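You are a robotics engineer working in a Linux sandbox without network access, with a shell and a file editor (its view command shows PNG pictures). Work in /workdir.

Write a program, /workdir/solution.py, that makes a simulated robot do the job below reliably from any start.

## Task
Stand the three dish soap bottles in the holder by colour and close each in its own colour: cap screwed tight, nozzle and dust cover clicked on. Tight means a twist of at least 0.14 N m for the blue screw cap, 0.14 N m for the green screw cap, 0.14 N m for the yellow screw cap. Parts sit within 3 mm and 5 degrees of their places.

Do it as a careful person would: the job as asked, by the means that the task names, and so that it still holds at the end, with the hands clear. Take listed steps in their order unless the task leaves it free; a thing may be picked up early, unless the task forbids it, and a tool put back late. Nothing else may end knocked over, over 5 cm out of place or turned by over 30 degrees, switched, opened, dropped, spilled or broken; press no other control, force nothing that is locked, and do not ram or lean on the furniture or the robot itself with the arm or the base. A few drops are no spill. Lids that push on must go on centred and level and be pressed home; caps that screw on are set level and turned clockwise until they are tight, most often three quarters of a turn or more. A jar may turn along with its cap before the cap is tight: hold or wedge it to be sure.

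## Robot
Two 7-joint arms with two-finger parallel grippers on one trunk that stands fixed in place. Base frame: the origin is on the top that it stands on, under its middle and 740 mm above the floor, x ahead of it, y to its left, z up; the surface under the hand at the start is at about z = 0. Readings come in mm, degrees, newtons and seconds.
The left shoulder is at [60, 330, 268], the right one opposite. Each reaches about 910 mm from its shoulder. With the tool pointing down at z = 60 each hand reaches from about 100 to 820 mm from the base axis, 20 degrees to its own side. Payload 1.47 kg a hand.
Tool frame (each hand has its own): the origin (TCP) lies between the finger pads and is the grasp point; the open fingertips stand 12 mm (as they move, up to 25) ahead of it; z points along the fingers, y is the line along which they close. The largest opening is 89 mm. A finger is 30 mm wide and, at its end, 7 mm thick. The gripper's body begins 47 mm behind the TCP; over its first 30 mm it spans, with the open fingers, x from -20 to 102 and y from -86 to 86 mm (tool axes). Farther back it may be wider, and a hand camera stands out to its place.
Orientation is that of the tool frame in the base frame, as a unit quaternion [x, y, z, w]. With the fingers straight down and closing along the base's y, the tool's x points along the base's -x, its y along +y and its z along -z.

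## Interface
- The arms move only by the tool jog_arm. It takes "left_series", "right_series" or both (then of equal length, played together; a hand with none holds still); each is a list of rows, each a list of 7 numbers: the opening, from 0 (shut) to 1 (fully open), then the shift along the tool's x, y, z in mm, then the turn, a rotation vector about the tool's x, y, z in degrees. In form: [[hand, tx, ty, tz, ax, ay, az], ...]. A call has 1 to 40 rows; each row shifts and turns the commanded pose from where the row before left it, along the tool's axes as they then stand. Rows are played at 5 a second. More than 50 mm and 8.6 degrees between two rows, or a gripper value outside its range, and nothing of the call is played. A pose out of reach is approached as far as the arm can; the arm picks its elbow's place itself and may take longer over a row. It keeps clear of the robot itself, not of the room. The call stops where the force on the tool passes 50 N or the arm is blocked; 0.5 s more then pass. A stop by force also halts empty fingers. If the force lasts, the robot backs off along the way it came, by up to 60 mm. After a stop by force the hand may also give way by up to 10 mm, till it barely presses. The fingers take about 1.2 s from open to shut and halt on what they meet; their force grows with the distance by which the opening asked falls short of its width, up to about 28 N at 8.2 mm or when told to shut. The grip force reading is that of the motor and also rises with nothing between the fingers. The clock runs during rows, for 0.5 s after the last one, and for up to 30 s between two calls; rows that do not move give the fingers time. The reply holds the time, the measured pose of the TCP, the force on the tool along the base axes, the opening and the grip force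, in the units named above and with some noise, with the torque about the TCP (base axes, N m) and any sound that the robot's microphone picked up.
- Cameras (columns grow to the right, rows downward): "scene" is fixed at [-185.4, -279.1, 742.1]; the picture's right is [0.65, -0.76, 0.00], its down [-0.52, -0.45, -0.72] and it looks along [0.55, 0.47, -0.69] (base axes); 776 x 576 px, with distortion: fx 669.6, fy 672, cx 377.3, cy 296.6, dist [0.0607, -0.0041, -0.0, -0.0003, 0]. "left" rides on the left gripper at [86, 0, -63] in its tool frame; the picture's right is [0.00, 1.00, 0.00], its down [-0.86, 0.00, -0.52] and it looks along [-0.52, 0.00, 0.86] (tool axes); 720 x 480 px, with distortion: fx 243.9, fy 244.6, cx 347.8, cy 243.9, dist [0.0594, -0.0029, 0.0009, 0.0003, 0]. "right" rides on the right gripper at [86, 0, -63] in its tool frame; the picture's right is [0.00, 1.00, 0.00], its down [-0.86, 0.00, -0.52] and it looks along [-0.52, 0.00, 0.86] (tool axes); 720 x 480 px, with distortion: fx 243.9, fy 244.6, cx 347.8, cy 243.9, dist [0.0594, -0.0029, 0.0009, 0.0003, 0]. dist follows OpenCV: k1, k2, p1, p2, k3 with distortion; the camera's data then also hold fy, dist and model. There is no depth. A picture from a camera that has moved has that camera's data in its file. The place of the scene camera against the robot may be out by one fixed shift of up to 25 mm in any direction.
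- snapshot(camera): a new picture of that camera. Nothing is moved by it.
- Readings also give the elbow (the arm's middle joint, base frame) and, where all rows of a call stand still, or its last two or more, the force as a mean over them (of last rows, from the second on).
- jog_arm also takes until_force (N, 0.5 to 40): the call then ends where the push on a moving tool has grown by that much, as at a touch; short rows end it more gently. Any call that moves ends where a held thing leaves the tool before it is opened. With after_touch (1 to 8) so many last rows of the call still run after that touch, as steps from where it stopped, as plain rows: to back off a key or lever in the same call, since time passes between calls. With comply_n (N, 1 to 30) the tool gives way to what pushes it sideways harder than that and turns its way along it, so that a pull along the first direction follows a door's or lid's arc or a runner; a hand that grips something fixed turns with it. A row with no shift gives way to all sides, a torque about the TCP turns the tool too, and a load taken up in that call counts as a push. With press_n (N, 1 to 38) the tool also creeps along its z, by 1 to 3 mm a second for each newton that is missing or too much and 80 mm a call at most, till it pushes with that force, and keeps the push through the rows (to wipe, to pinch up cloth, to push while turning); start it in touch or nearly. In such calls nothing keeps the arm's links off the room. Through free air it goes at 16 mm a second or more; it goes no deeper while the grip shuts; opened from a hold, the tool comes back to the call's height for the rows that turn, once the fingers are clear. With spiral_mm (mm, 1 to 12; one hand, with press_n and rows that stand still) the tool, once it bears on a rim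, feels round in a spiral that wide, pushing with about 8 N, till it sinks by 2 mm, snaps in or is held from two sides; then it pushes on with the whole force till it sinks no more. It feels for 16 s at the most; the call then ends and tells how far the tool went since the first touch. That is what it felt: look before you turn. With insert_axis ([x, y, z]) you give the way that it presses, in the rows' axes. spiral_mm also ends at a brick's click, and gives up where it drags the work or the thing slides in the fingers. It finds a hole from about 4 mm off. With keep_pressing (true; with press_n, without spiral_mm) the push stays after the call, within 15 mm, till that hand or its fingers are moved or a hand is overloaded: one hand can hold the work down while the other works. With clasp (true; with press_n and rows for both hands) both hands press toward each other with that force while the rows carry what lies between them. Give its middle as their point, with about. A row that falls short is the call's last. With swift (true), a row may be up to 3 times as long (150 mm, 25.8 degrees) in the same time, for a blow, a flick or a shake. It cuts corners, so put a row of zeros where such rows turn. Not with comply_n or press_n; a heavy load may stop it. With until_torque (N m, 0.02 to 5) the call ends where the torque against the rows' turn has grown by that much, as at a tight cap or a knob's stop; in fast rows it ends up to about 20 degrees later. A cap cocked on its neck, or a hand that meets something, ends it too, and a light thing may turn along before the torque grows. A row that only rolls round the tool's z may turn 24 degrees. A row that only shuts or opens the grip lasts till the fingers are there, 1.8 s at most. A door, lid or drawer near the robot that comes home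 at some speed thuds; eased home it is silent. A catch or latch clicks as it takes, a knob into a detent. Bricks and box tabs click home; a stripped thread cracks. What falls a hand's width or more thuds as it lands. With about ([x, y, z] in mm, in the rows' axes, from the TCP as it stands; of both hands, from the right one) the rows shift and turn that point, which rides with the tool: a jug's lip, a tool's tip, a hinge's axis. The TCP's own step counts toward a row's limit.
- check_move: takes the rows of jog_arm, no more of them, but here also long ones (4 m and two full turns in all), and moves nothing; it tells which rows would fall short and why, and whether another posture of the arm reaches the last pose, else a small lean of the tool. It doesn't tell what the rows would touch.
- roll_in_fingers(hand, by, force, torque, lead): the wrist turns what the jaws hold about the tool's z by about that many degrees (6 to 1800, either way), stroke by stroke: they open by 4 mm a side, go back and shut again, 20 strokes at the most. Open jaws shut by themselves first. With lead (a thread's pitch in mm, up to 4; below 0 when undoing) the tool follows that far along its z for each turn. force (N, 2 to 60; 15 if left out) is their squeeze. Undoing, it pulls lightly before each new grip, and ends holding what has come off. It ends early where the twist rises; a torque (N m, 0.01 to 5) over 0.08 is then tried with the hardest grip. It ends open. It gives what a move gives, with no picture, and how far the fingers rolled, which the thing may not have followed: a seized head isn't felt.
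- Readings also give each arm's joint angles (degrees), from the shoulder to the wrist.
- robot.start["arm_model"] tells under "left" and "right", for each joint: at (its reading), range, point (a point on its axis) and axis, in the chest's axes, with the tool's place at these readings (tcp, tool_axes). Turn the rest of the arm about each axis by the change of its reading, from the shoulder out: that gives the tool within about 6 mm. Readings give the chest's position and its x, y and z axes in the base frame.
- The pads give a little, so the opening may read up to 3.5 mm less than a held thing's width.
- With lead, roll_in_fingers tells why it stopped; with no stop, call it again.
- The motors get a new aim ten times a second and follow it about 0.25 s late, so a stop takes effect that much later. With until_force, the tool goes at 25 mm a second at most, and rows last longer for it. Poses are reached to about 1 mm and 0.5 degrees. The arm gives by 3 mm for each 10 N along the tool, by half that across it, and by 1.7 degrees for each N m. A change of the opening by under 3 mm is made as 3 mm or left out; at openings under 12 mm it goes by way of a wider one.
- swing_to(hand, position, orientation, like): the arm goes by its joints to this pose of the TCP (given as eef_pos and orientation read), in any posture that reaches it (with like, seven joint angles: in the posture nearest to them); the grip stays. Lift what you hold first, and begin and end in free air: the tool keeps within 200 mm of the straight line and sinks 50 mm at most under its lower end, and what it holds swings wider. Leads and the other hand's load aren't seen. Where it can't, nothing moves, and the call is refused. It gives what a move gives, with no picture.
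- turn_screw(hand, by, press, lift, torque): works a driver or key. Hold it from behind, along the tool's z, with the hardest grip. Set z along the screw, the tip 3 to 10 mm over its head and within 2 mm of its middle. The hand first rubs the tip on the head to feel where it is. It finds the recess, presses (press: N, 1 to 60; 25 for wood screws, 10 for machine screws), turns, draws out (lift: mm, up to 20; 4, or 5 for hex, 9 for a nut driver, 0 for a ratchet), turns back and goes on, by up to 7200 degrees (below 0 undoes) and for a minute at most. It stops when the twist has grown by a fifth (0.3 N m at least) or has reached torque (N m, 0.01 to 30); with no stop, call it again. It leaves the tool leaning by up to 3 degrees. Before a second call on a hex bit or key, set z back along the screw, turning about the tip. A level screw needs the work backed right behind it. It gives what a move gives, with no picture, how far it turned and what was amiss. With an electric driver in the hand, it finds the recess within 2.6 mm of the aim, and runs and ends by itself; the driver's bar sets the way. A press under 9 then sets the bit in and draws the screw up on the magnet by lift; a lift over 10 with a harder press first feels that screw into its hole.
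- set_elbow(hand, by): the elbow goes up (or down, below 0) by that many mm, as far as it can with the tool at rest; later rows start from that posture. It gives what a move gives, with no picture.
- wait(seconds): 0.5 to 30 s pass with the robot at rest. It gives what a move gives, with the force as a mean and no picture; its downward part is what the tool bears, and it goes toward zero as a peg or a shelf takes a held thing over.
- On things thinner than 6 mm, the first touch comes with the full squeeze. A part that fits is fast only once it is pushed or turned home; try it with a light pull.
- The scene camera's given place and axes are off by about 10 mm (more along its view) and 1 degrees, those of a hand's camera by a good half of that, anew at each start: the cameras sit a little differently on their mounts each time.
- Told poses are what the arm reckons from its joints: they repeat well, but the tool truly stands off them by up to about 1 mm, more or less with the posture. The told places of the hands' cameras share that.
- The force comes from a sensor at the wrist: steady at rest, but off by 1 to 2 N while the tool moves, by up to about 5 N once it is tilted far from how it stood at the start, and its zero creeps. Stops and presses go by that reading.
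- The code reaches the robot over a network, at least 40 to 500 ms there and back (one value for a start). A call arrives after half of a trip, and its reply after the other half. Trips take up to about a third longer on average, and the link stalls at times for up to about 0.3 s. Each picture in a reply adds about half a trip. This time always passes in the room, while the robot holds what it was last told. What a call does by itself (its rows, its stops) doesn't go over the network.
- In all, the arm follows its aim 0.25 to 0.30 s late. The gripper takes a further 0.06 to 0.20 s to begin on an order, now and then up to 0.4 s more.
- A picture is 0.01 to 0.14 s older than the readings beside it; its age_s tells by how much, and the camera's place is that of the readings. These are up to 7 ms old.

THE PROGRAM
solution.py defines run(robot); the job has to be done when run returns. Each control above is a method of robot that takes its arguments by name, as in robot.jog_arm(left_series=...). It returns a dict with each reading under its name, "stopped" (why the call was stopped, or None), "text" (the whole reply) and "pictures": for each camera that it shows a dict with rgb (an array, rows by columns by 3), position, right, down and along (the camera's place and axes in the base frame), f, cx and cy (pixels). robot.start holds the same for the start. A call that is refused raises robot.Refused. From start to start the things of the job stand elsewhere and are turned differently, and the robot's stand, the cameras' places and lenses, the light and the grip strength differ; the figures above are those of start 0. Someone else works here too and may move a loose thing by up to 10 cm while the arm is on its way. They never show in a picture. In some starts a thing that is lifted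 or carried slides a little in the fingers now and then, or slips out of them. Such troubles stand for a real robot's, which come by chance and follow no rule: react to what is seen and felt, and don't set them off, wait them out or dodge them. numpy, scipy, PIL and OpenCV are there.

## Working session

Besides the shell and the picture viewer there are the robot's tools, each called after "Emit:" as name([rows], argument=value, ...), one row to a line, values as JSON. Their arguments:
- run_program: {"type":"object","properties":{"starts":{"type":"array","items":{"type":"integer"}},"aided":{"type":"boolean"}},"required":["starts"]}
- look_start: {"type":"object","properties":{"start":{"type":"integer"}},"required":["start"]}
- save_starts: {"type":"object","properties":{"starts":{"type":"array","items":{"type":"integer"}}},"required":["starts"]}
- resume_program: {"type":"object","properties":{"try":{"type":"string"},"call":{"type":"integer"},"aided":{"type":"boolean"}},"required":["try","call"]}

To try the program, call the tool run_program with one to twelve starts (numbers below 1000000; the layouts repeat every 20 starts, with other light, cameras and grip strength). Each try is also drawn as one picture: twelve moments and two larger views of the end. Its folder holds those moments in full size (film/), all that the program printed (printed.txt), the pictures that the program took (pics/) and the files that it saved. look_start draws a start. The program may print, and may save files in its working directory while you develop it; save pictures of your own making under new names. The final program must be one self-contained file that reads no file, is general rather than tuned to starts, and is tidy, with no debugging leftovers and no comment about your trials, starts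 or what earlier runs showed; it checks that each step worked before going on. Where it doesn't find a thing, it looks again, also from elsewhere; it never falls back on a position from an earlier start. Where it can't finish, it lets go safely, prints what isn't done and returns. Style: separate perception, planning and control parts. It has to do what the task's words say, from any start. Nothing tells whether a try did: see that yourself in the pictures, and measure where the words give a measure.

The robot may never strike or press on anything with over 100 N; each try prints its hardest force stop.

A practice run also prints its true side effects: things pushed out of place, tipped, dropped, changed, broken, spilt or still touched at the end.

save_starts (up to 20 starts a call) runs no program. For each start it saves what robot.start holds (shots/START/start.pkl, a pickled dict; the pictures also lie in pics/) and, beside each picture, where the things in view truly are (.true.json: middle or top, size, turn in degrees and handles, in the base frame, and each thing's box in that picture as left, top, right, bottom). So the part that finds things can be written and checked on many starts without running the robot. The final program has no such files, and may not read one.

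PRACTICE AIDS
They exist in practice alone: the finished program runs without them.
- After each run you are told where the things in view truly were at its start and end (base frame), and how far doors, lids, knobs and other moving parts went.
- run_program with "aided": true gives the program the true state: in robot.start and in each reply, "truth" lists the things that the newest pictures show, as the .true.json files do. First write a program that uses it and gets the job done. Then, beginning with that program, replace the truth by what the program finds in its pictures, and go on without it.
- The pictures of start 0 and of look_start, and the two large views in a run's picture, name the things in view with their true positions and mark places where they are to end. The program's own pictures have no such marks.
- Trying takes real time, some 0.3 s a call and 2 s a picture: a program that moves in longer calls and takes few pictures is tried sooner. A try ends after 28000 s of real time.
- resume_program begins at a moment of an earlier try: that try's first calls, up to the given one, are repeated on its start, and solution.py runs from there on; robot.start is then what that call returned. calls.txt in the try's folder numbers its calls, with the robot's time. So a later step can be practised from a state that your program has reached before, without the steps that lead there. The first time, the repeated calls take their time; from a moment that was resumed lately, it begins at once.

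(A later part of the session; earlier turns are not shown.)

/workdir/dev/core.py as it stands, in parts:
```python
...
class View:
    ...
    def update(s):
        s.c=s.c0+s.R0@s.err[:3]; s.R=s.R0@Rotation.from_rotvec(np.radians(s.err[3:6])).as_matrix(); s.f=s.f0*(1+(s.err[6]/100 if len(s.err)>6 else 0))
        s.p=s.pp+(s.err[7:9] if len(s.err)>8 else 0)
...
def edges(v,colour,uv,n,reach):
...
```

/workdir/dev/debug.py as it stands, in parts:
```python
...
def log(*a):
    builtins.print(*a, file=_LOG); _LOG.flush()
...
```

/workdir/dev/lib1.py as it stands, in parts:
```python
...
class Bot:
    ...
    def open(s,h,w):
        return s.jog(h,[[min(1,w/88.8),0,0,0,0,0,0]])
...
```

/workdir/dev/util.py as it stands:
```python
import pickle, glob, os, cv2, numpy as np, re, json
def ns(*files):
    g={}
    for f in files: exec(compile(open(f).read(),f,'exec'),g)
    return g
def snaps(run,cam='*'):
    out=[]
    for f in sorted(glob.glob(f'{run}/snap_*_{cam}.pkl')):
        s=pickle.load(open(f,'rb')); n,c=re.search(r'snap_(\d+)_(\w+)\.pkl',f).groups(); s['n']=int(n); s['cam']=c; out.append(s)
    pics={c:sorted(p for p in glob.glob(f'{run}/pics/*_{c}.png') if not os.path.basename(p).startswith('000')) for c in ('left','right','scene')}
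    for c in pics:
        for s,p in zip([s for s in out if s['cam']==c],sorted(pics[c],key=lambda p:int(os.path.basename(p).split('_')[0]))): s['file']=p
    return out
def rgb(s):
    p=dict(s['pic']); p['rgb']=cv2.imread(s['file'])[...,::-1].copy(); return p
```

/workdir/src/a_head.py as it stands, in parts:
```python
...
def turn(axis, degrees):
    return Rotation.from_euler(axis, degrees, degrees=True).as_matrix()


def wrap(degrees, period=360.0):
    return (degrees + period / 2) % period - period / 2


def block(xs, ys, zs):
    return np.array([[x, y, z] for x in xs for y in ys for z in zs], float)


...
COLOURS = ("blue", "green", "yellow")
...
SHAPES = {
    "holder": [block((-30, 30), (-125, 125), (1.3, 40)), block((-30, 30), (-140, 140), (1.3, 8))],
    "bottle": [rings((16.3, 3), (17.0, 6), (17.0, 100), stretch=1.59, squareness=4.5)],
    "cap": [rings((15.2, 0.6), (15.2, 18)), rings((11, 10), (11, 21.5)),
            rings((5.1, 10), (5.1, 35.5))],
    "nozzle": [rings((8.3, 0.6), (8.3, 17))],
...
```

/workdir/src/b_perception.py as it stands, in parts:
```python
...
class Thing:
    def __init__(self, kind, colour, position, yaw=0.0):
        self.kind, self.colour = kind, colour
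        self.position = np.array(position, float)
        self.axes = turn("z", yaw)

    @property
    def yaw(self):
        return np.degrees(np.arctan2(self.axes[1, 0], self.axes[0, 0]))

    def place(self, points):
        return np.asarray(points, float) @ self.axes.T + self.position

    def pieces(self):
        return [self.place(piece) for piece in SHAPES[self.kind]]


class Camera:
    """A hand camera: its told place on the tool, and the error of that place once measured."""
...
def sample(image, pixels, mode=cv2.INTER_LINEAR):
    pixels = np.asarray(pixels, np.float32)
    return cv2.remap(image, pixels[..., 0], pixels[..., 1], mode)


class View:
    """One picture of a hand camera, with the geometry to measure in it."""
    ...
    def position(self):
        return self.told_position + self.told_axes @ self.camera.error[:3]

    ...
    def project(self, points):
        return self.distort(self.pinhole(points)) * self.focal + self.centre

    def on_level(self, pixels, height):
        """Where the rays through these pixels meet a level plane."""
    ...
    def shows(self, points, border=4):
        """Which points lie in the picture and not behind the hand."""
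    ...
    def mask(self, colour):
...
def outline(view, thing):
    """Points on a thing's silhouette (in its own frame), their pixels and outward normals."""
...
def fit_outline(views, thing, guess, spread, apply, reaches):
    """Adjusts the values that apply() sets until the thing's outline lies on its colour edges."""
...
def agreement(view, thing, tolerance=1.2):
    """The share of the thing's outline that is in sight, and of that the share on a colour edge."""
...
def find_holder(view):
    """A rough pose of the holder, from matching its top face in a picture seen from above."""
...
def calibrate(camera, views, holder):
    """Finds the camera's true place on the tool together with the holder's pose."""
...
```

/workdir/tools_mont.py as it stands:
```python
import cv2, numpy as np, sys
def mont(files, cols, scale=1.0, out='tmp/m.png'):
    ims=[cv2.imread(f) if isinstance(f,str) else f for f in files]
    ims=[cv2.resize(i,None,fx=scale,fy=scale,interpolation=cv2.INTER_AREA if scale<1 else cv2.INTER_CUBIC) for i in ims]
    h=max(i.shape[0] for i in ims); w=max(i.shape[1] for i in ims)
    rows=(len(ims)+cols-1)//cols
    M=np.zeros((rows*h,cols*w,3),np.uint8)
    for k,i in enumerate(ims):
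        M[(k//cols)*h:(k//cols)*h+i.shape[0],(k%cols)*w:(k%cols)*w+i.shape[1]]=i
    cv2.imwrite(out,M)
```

View /workdir/tmp/m.png

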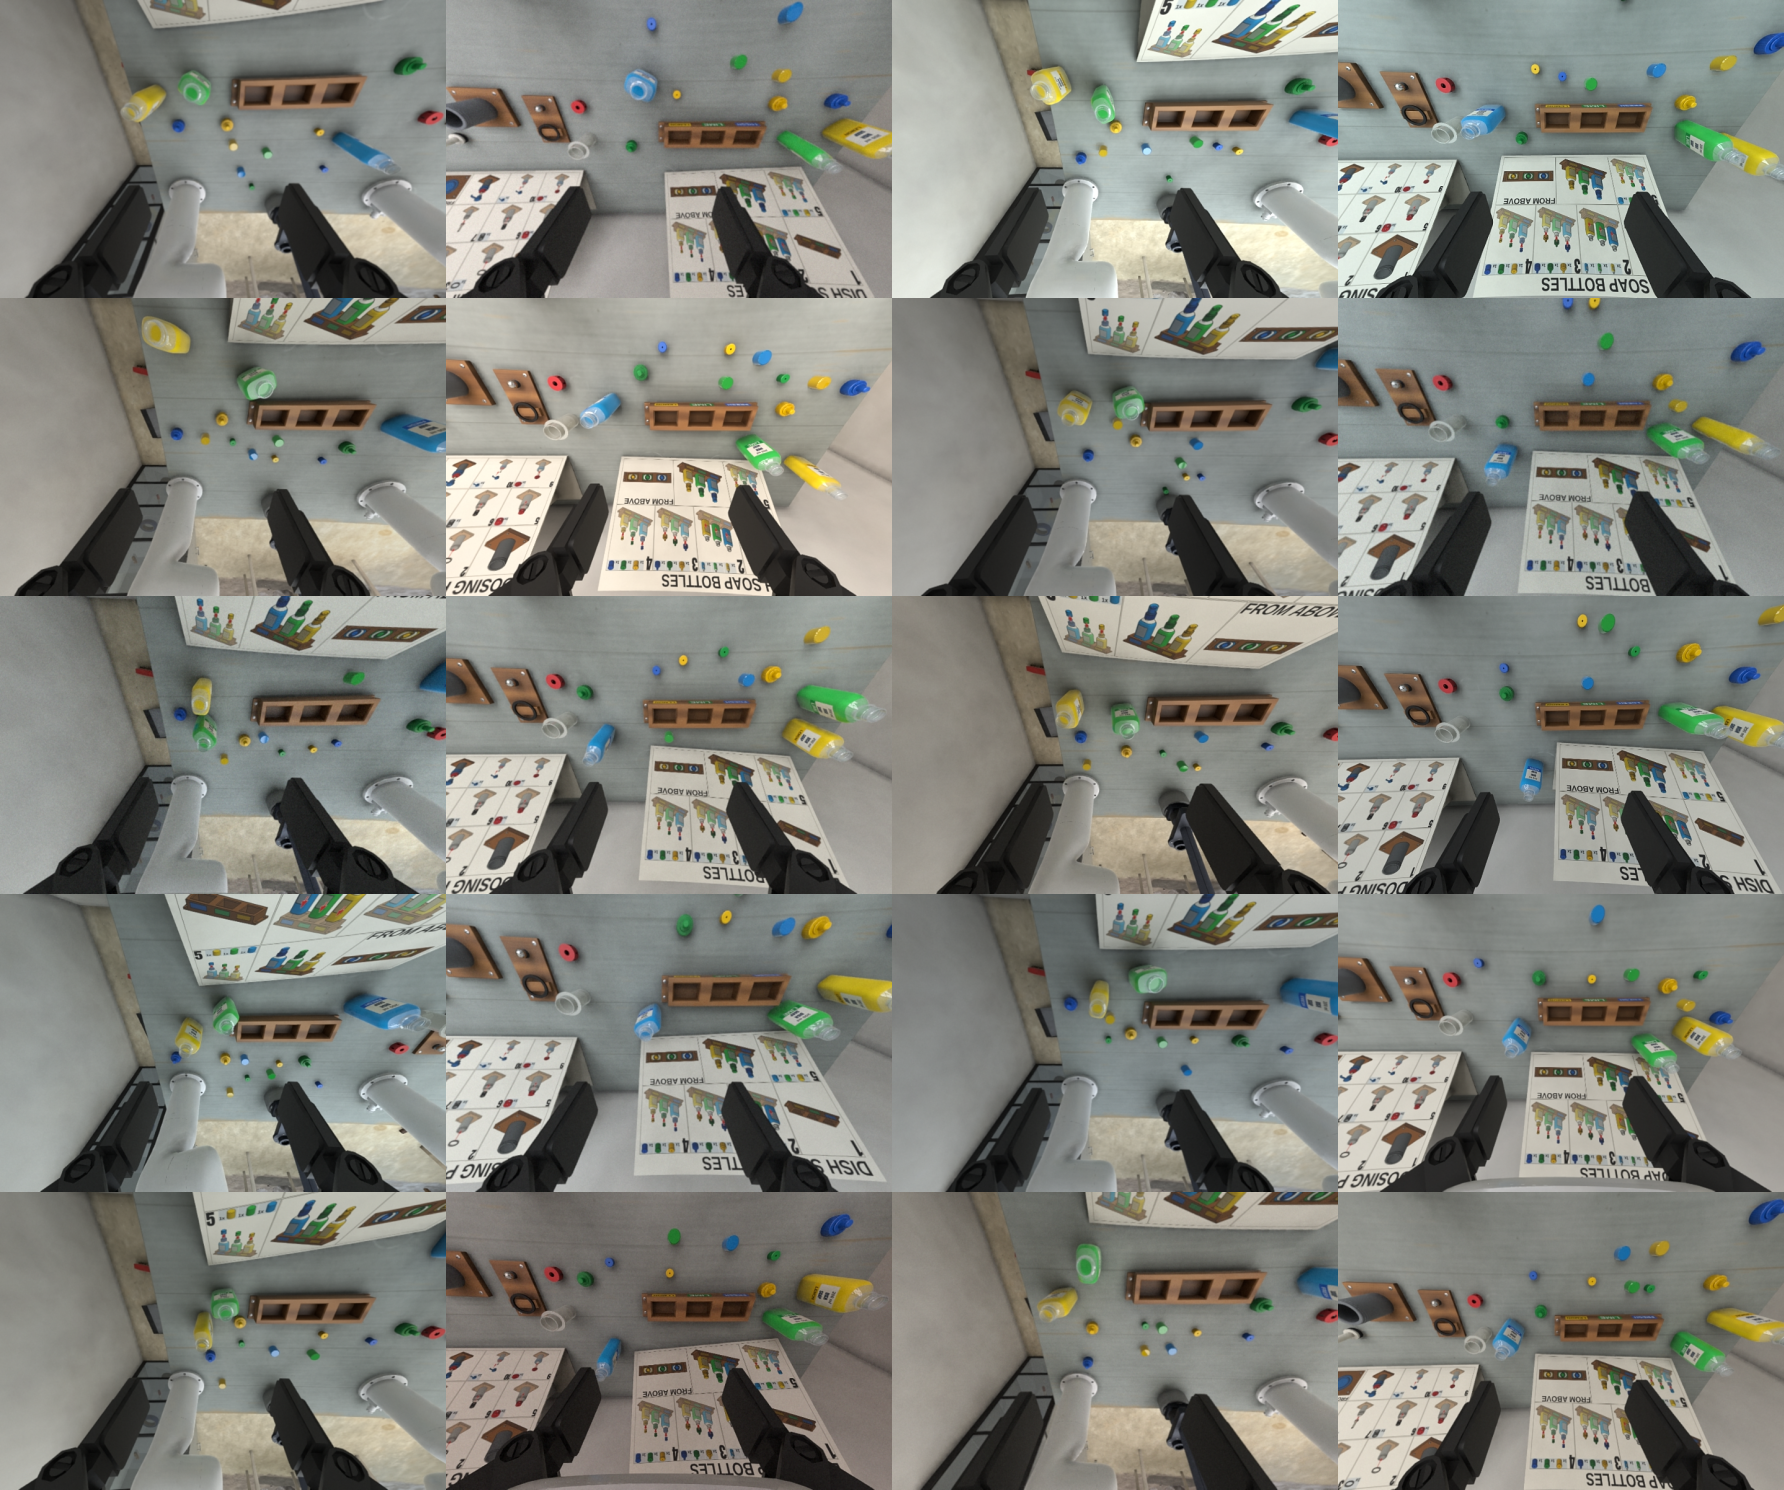

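```bash
cd /workdir && cat > dev/off.py <<'EOF'
import os
os.environ['OMP_NUM_THREADS']='1'; os.environ['OPENBLAS_NUM_THREADS']='1'
import sys; sys.path.insert(0,'/workdir'); sys.path.insert(0,'/workdir/dev')
from util import *
from tools_mont import mont
import time
globals().update({k:v for k,v in ns(*sorted(glob.glob('/workdir/src/[a-d]*.py'))).items() if not k.startswith('__')})
np.set_printoptions(precision=2,suppress=True,linewidth=200)
KN={'dish soap bottle':'bottle','screw cap':'cap','nozzle':'nozzle','dust cover':'cover'}
def truth_of(lst):
    T={}
    for t in lst or []:
        c,_,k=t['name'].partition(' ')
        if k in KN: T[KN[k],c]=t
    return T
def load(run):
    st=pickle.load(open(run+'/start.pkl','rb')); cams={}; V={'left':[],'right':[]}; T=truth_of(st.get('truth'))
    for s in V:
        cams[s]=Camera(st['pictures'][s],np.array(st[s+'_eef_pos']),Rotation.from_quat(st[s+'_orientation']).as_matrix())
    for s in snaps(run):
        if s['cam']=='scene': continue
        v=View(rgb(s),cams[s['cam']],s['state'][s['cam']+'_gripper_width']); v.n=s['n']; v.truth=truth_of(s['truth']); v.side=s['cam']; V[s['cam']].append(v)
        for k,t in v.truth.items(): T.setdefault(k,t)
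    return st,cams,V,T
def draw(v,things,scale=1,img=None):
    im=cv2.resize(np.ascontiguousarray(v.rgb[...,::-1]),None,fx=scale,fy=scale,interpolation=cv2.INTER_CUBIC) if img is None else img
    for t in things:
        pts,px,n=outline(v,t); sh=v.shows(t.place(pts))
        for p in px[sh]: cv2.circle(im,tuple(int(a) for a in np.round((p+0.5)*scale-0.5)),0 if scale<3 else 1,(255,0,255),-1)
    return im
EOF
cat > tmp/t.py <<'EOF'
exec(open('dev/off.py').read())
for run in sorted(glob.glob('runs/01[23]_start*')):
    st,cams,V,T=load(run); o=[]
    for s in V:
        h=find_holder(V[s][2]); calibrate(cams[s],V[s][2:6],h); e0=cams[s].error.copy(); y0=h.yaw
        q=calibrate(cams[s],V[s],h)
        print(run[5:],s[0],'%.2f'%y0,'%.2f'%h.yaw,h.position[:2],cams[s].error,cams[s].error-e0,np.array([agreement(v,h)[1] for v in V[s]]))
print(list(T.items())[0])
EOF
python3 tmp/t.py
```

```text
012_start0 l -0.18 -0.08 [389.29  49.69] [ 1.14  3.03  4.86 -0.15  0.09  0.52] [-0.42 -0.21  0.09 -0.04  0.09 -0.06] [0.55 0.39 0.69 0.72 0.99 0.95 1.  ]
012_start0 r 0.07 0.06 [389.24  50.88] [ 6.72 -0.6  -1.01 -0.68  0.42 -0.35] [-0.38  0.34  0.06  0.07  0.05  0.03] [0.7  0.44 0.7  0.71 0.99 0.92 1.  ]
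012_start1 l 0.96 0.49 [338.48  -0.83] [-0.44 -1.07  1.32 -0.65  0.01 -0.53] [ 1.74 -0.61 -0.04 -0.15 -0.47  0.29] [0.62 0.98 0.7  0.73 0.98 0.95 1.  ]
012_start1 r -0.29 -0.09 [339.01   1.03] [-2.93  0.62  7.71  0.35 -0.13  0.12] [ 0.26 -0.54 -0.06 -0.13  0.   -0.2 ] [0.87 0.97 0.7  0.73 1.   0.8  1.  ]
013_start12 l -0.16 -0.31 [339.6   -1.41] [ 7.63 -1.94  3.61 -0.21  0.03 -0.36] [-0.01 -0.56 -0.14 -0.14 -0.03  0.15] [0.77 0.96 0.69 0.72 0.97 0.9  0.96]
013_start12 r -0.49 -0.30 [339.71   0.65] [-5.65  0.74 -1.65 -0.02  0.1  -0.29] [-0.01 -0.27 -0.03 -0.05  0.05 -0.14] [0.92 0.95 0.7  0.73 0.96 0.92 0.98]
013_start14 l 0.40 0.06 [339.48  -0.41] [ 3.79 -3.53  7.71  0.13  0.03 -0.14] [ 0.58 -0.63 -0.02 -0.15 -0.2   0.27] [0.81 0.97 0.7  0.73 0.98 0.98 0.97]
013_start14 r -0.43 -0.20 [339.42  -0.77] [-2.84 -0.85  9.63  0.23  0.26  0.13] [-0.18 -0.27 -0.09 -0.07  0.08 -0.19] [0.87 0.96 0.69 0.72 1.   0.83 1.  ]
013_start17 l 0.52 0.21 [339.73   1.  ] [-1.23  4.26  0.34 -0.04 -0.35 -0.26] [ 0.64 -0.43 -0.11 -0.1  -0.2   0.24] [0.79 0.98 0.69 0.72 1.   0.96 1.  ]
013_start17 r -0.22 -0.02 [340.41  -0.6 ] [-5.01  0.49 -2.4  -0.17  0.46 -0.06] [-0.21 -0.31 -0.03 -0.08  0.08 -0.16] [0.96 0.96 0.7  0.73 0.97 0.94 1.  ]
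013_start19 l 0.04 0.01 [339.54  -0.35] [-7.7   2.01 10.05 -0.27  0.13 -0.14] [-0.05  0.04 -0.02  0.01  0.    0.05] [0.63 0.96 0.7  0.74 1.   0.76 1.  ]
013_start19 r -0.28 -0.08 [340.11   1.2 ] [-3.63 -5.41 -0.18 -0.04 -0.15  0.66] [ 0.03 -0.45  0.01 -0.11  0.04 -0.21] [0.96 0.97 0.71 0.73 0.97 0.93 0.97]
013_start2 l -0.95 -0.48 [290.42  50.58] [-1.77 -1.82 -1.71 -0.58  0.02  0.43] [-1.04 -0.6  -0.02 -0.13  0.3  -0.39] [0.67 0.96 0.74 0.72 0.96 0.88 1.  ]
013_start2 r -0.19 0.03 [290.99  48.43] [ 1.64  0.47  1.53 -0.12  0.06 -0.27] [-0.37 -0.79 -0.02 -0.19  0.11 -0.19] [0.76 0.97 0.74 0.72 0.97 0.82 0.99]
013_start3 l -0.01 -0.08 [339.91   0.1 ] [-1.77 -4.37 -2.44  0.41  0.01 -0.57] [ 0.3  -0.06  0.01 -0.02 -0.06  0.06] [0.66 0.96 0.69 0.72 0.95 0.93 0.94]
013_start3 r -0.30 -0.12 [338.    -0.63] [-8.96  3.09 -6.01  0.14  0.14  0.07] [-0.7  -0.22  0.13 -0.05  0.17 -0.1 ] [0.89 0.95 0.7  0.73 0.96 0.88 0.98]
013_start5 l 0.12 -0.04 [339.86  -0.63] [ 4.47  0.06 -0.37 -0.11  0.01 -0.24] [ 0.23 -0.49 -0.1  -0.12 -0.09  0.15] [0.79 0.98 0.7  0.73 0.92 0.96 0.91]
013_start5 r -0.27 -0.06 [338.64   0.36] [-0.14  9.61 -0.37 -0.04  0.17 -0.29] [-0.1  -0.32 -0.15 -0.08  0.06 -0.18] [0.91 0.96 0.7  0.73 1.   0.89 1.  ]
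013_start9 l 0.35 -0.08 [390.59  49.52] [-3.24 -4.7  13.12 -0.06  0.18 -0.77] [ 0.87 -0.31 -0.14 -0.08 -0.26  0.34] [0.66 0.41 0.68 0.73 0.99 0.95 1.  ]
013_start9 r 0.00 -0.03 [388.78  50.08] [-7.2   1.09  2.12  0.03  0.63  0.28] [-0.08  0.11  0.08  0.04  0.02  0.06] [0.64 0.42 0.71 0.72 0.98 0.94 1.  ]
(('bottle', 'blue'), {'name': 'blue dish soap bottle', 'centre': [395.0, -202.0, 69.0], 'size': [56.0, 36.0, 138.0], 'yaw': -133.0, 'tilt': 0, 'foot_top_z': [0.0, 138.0]})
```

```bash
cd /workdir && cat >> src/b_perception.py <<'EOF'


def refine(views, thing, reaches=(6, 3, 2), spread=10.0):
    """Slides a thing level (and turns it, unless it is round) onto its colour edges."""
    start, axes = thing.position.copy(), thing.axes

    def apply(values):
        thing.position = start + [values[0], values[1], 0]
        thing.axes = turn("z", 0 if thing.is_round else values[2]) @ axes

    fit_outline(views, thing, np.zeros(3), [spread, spread, 30], apply, reaches)
    return thing


def contrast(view, thing):
    """How much more of the thing's colour lies just inside its silhouette than just outside."""
    corners = view.project(np.concatenate(thing.pieces())).astype(np.float32)
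    hull = cv2.convexHull(corners)[:, 0]
    if (hull.min(0) < 0).any() or (hull.max(0) > view.size).any():
        return 0.0
    run = np.r_[0, np.cumsum(np.linalg.norm(np.roll(hull, -1, 0) - hull, axis=1))]
    at = np.linspace(0, run[-1], 40, endpoint=False)
    rim = np.stack([np.interp(at, run, np.r_[column, column[0]]) for column in hull.T], 1)
    middle = rim.mean(0)
    inside, outside = sample(view.mask(thing.colour), middle + (rim - middle) * [[[0.7]], [[1.3]]],
                             cv2.INTER_NEAREST).mean(1)
    return inside - outside


def candidates(view, kind, colour):
    """Things of that kind on the table that would be as large as a patch of that colour."""
    middle = np.concatenate(SHAPES[kind])[:, 2].max() * 0.45
    for contour in cv2.findContours(view.mask(colour), cv2.RETR_EXTERNAL, cv2.CHAIN_APPROX_NONE)[0]:
        moments = cv2.moments(cv2.convexHull(contour))
        if moments["m00"] < 20:
            continue
        x, y, _ = view.on_level(np.array([moments["m10"], moments["m01"]]) / moments["m00"], middle)
        thing = Thing(kind, colour, (x, y, 0))
        corners = view.project(np.concatenate(thing.pieces())).astype(np.float32)
        ratio = moments["m00"] / max(cv2.contourArea(cv2.convexHull(corners)), 1)
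        if 0.5 < ratio < 1.7 and np.hypot(x, y) < 800:
            yield thing


def evidence(views, thing):
    """Adds up, over the views, how well the thing's outline is seen."""
    scores = [agreement(view, thing) for view in views]
    return sum(max(0.0, 2 * share - 1) for in_sight, share in scores if in_sight > 0.6)


def find_thing(views, kind, colour):
    """The best match for a thing on the table, with its evidence."""
    ranked = []
    for view in views:
        for guess in candidates(view, kind, colour):
            if all(np.linalg.norm(guess.position - other.position) > 2 for _, other in ranked):
                for yaw in (0,) if guess.is_round else range(0, 180, 30):
                    thing = Thing(kind, colour, guess.position, yaw)
                    ranked.append((sum(max(0, contrast(v, thing)) ** 2 for v in views), thing))
    ranked.sort(key=lambda entry: -entry[0])
    tried = []
    for _, thing in ranked:
        if len(tried) < 3 and all(np.linalg.norm(thing.position - t.position) > 15 for t in tried):
            tried.append(refine(views, thing, (10, 6, 3, 2) if kind == "bottle" else (3, 2)))
    return sorted(((evidence(views, thing), thing) for thing in tried), key=lambda entry: -entry[0])
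EOF
python3 - <<'EOF'
s=open('/workdir/src/b_perception.py').read()
s=s.replace('''    def place(self, points):
        return np.asarray''','''    @property
    def is_round(self):
        return self.kind != "bottle" and abs(self.axes[2, 2]) > 0.9

    def place(self, points):
        return np.asarray''')
open('/workdir/src/b_perception.py','w').write(s)
EOF
cat > tmp/t.py <<'EOF'
exec(open('dev/off.py').read())
for run in sorted(glob.glob('runs/01[23]_start*'))[int(sys.argv[1])::2]:
    st,cams,V,T=load(run); o=[]
    for s in V:
        h=find_holder(V[s][2]); calibrate(cams[s],V[s],h)
    A=V['left']+V['right']; t0=time.time(); line=[]
    for k in ('bottle','cap','nozzle','cover'):
        for c in COLOURS:
            r=find_thing(A,k,c); t=T[k,c]; e,th=r[0]
            d=th.position[:2]-t['centre'][:2]
            line.append('%s%s %.1f/%.1f d%.1f'%(k[:2],c[0],e,r[1][0] if len(r)>1 else 0,np.linalg.norm(d))+(' y%.0f'%wrap(th.yaw-t['yaw'],180) if k=='bottle' else ''))
    print(run[9:],'%.0fs'%(time.time()-t0),' | '.join(line),flush=True)
EOF
python3 tmp/t.py 0 > tmp/o0 & python3 tmp/t.py 1 > tmp/o1; wait; cat tmp/o0 tmp/o1
```

```text
start0 4s bob 2.3/2.3 d0.7 y-1 | bog 1.5/0.1 d1.3 y0 | boy 1.0/1.0 d1.1 y0 | cab 8.1/0.2 d1.2 | cag 8.1/0.1 d0.4 | cay 10.9/0.0 d1.0 | nob 3.9/0.9 d1.4 | nog 4.0/0.4 d2.9 | noy 6.5/0.2 d1.7 | cob 6.7/0.5 d1.5 | cog 7.3/1.1 d1.9 | coy 6.8/0.8 d1.0
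start12 4s bob 3.2/3.2 d1.2 y1 | bog 1.5/0.2 d0.9 y-1 | boy 1.7/1.7 d1.5 y-1 | cab 5.6/0.2 d0.6 | cag 9.3/0.0 d1.6 | cay 7.6/0.1 d0.4 | nob 4.2/1.3 d1.8 | nog 5.9/0.0 d0.3 | noy 5.5/0.8 d1.3 | cob 6.4/0.9 d0.6 | cog 3.7/0.7 d0.7 | coy 7.4/1.0 d1.3
start17 4s bob 1.9/1.8 d0.2 y0 | bog 1.1/0.8 d0.7 y-1 | boy 2.3/2.3 d1.6 y-5 | cab 0.3/0.2 d1.8 | cag 9.7/0.0 d1.4 | cay 8.7/0.0 d0.3 | nob 8.0/0.8 d0.5 | nog 7.4/0.7 d0.6 | noy 7.7/0.3 d0.0 | cob 6.9/0.0 d0.6 | cog 6.5/0.6 d0.5 | coy 7.1/0.6 d0.4
start2 4s bob 1.3/1.3 d1.6 y-1 | bog 1.6/1.6 d1.5 y-2 | boy 1.6/1.6 d1.2 y0 | cab 4.3/0.5 d2.1 | cag 5.7/0.0 d0.4 | cay 4.8/0.0 d1.8 | nob 2.7/0.0 d1.6 | nog 3.8/0.0 d1.2 | noy 6.2/0.4 d0.4 | cob 5.8/0.6 d1.6 | cog 3.9/0.8 d0.9 | coy 3.9/0.2 d2.2
start5 4s bob 1.8/1.7 d0.5 y0 | bog 1.1/1.0 d0.7 y0 | boy 4.1/4.1 d1.6 y1 | cab 7.8/0.3 d0.8 | cag 7.6/0.0 d1.4 | cay 7.2/0.1 d0.2 | nob 6.1/0.0 d1.3 | nog 9.0/0.9 d0.8 | noy 6.9/0.5 d1.0 | cob 9.3/0.8 d1.1 | cog 4.0/0.8 d1.2 | coy 5.1/0.9 d0.5
start1 4s bob 2.9/2.8 d2.2 y-0 | bog 0.5/0.5 d1.5 y1 | boy 0.3/0.0 d4.4 y4 | cab 4.4/0.0 d5.0 | cag 4.8/0.2 d1.7 | cay 5.3/0.1 d3.4 | nob 3.9/0.9 d1.6 | nog 4.5/0.0 d2.1 | noy 3.1/0.7 d1.3 | cob 5.0/1.3 d2.2 | cog 4.3/0.2 d1.5 | coy 5.1/0.6 d4.1
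start14 4s bob 1.4/1.3 d0.3 y-2 | bog 1.8/1.7 d1.1 y0 | boy 1.0/1.0 d1.3 y2 | cab 7.7/0.8 d0.6 | cag 9.7/0.0 d1.4 | cay 11.3/0.0 d1.1 | nob 6.9/0.0 d1.9 | nog 5.9/0.8 d2.1 | noy 8.2/0.3 d1.4 | cob 10.4/0.7 d0.8 | cog 6.6/0.7 d1.4 | coy 9.3/1.0 d0.9
start19 4s bob 2.2/2.0 d1.4 y1 | bog 2.2/2.2 d0.3 y-2 | boy 0.7/0.0 d0.7 y2 | cab 6.1/0.0 d0.5 | cag 10.3/0.0 d0.5 | cay 8.3/0.0 d1.1 | nob 6.7/0.4 d0.6 | nog 7.1/0.0 d1.5 | noy 6.4/0.2 d0.8 | cob 6.7/1.5 d0.4 | cog 5.7/1.0 d1.1 | coy 6.0/0.8 d0.8
start3 4s bob 1.6/1.5 d1.4 y-3 | bog 1.3/1.3 d0.3 y-3 | boy 3.3/3.3 d0.9 y3 | cab 4.1/0.0 d0.5 | cag 7.6/0.1 d1.2 | cay 8.1/0.0 d0.7 | nob 5.3/0.0 d2.0 | nog 5.2/1.1 d1.1 | noy 6.7/0.4 d1.3 | cob 8.4/0.7 d1.0 | cog 5.5/0.7 d1.4 | coy 7.7/0.6 d0.5
start9 5s bob 3.0/3.0 d0.2 y1 | bog 2.1/1.7 d1.2 y-1 | boy 1.0/0.1 d1.3 y-2 | cab 5.4/0.0 d0.7 | cag 6.3/0.3 d0.6 | cay 6.5/0.0 d0.5 | nob 6.7/0.8 d1.1 | nog 6.1/0.0 d1.3 | noy 6.6/0.4 d0.9 | cob 7.2/1.0 d0.6 | cog 4.5/0.8 d0.4 | coy 6.6/0.3 d0.8
```

```bash
cd /workdir && cat > tmp/t.py <<'EOF'
exec(open('dev/off.py').read())
ims=[]
for run in ['runs/013_start19','runs/013_start9']:
    st,cams,V,T=load(run)
    for s in V:
        h=find_holder(V[s][2]); calibrate(cams[s],V[s],h)
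    A=V['left']+V['right']
    for c in COLOURS:
        th=find_thing(A,'bottle',c)[0][1]; n=0
        for v in A:
            a=agreement(v,th)
            if a[0]>0.75 and n<4:
                p=v.project(th.place([0,0,60])); im=draw(v,[th],2); 
                m=cv2.resize(v.mask(c),None,fx=2,fy=2,interpolation=cv2.INTER_NEAREST); cv2.drawContours(im,cv2.findContours(m,cv2.RETR_LIST,cv2.CHAIN_APPROX_NONE)[0],-1,(0,0,0),1)
                im=cv2.getRectSubPix(im,(260,260),(float(p[0]*2),float(p[1]*2))); cv2.putText(im,'%.2f %.2f'%(a[1],contrast(v,th)),(5,20),0,0.6,(0,0,255),2); ims.append(im); n+=1
mont(ims,6,1,'tmp/m.png')
EOF
python3 tmp/t.py
```

```text
(no output)
```

View /workdir/tmp/m.png

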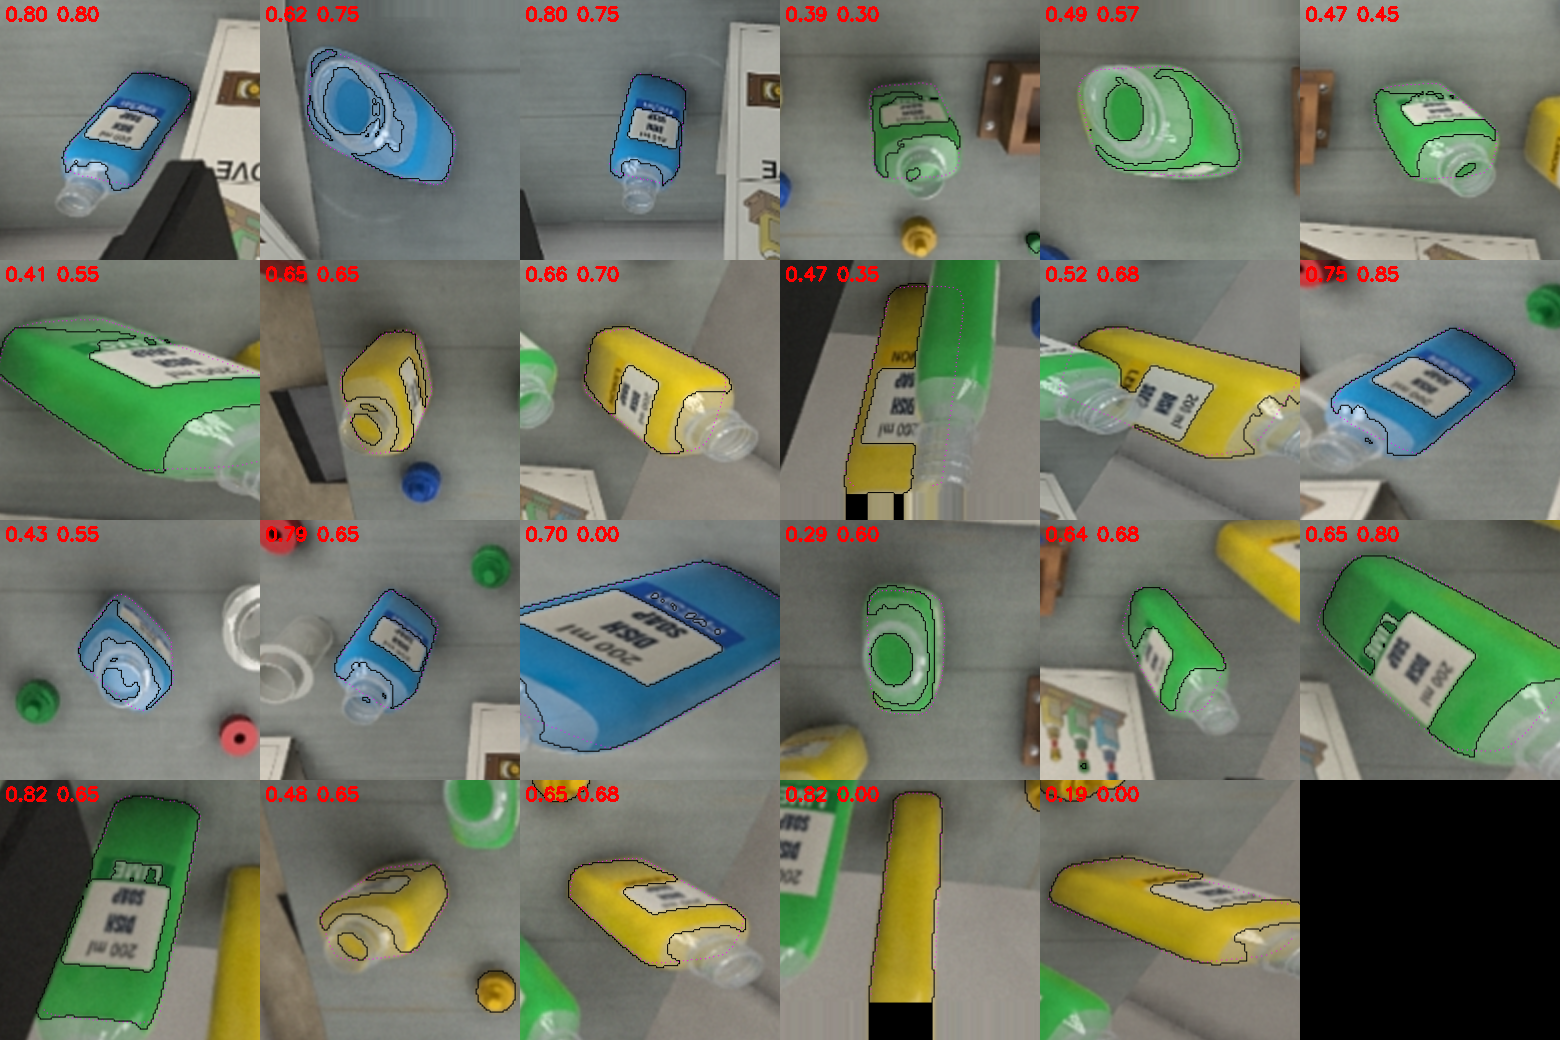

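```bash
cd /workdir && cat > tmp/t.py <<'EOF'
exec(open('dev/off.py').read())
def bare(view):
    im=np.log(view.balanced+0.02)
    h,w=im.shape[:2]
    u,v=np.meshgrid(np.linspace(-1,1,w),np.linspace(-1,1,h))
    terms=np.stack([u**i*v**j for i in range(3) for j in range(3-i)],-1).astype(np.float32)
    tone=np.dstack([im.mean(2),im[...,0]-im[...,2],im[...,1]-(im[...,0]+im[...,2])/2])
    tone=cv2.GaussianBlur(tone,(0,0),1.0)
    px=np.stack(np.meshgrid(np.arange(0,w,6),np.arange(0,h,6)),-1).reshape(-1,2)
    g=view.on_level(px,0); ok=(g[:,0]>100)&(g[:,0]<450)&(abs(g[:,1])<350)&view.shows(g)
    A=terms[px[ok,1],px[ok,0]]; B=tone[px[ok,1],px[ok,0]]
    scale=np.array([0.3,0.07,0.07],np.float32)
    fit=np.median(B,0)[None]
    for k in range(4):
        good=(np.abs(B-fit)/scale).max(1)<1
        co=np.linalg.solve(A[good].T@A[good]+np.diag([0]+[20]*5),A[good].T@B[good]); fit=A@co
    d=(np.abs(tone-terms@co.astype(np.float32))/scale).max(2)
    e=cv2.morphologyEx(tone[...,0],cv2.MORPH_GRADIENT,np.ones((5,5)))/0.12
    return np.clip(np.maximum(d,e),0,1.5)/1.5
ims=[]
for run in ['runs/013_start19','runs/013_start5','runs/013_start17']:
    st,cams,V,T=load(run)
    for s in V:
        h=find_holder(V[s][2]); calibrate(cams[s],V[s],h)
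    A=V['left']+V['right']; t0=time.time()
    xs,ys,zs=np.arange(0,640,5.),np.arange(-440,440,5.),np.arange(4,280,8.)
    G=block(xs,ys,zs).astype(np.float32).reshape(len(xs)*len(ys),-1,3)
    cnt=np.zeros(G.shape[:2]); free=np.zeros(G.shape[:2])
    for v in A:
        c=bare(v).astype(np.float32); 
        if v in (A[7],A[9]): ims.append(cv2.cvtColor((c*255).astype(np.uint8),cv2.COLOR_GRAY2BGR))
        front=((G-v.position)@v.axes[:,2])>20
        f=sample(1-c,v.project(G))*front
        free+=f>0.45
    occ=(free<2).reshape(len(xs),len(ys),-1)
    H=np.where(occ.all(2),280,zs[np.argmin(occ,2)]-4)
    print(time.time()-t0)
    ims.append(cv2.resize(cv2.applyColorMap((H[::-1,::-1]*0.9).astype(np.uint8),cv2.COLORMAP_TURBO),None,fx=4,fy=4,interpolation=cv2.INTER_NEAREST))
mont(ims,3,0.8,'tmp/m.png')
EOF
python3 tmp/t.py
```

```text
3.015698194503784
2.8344058990478516
2.7485299110412598
```

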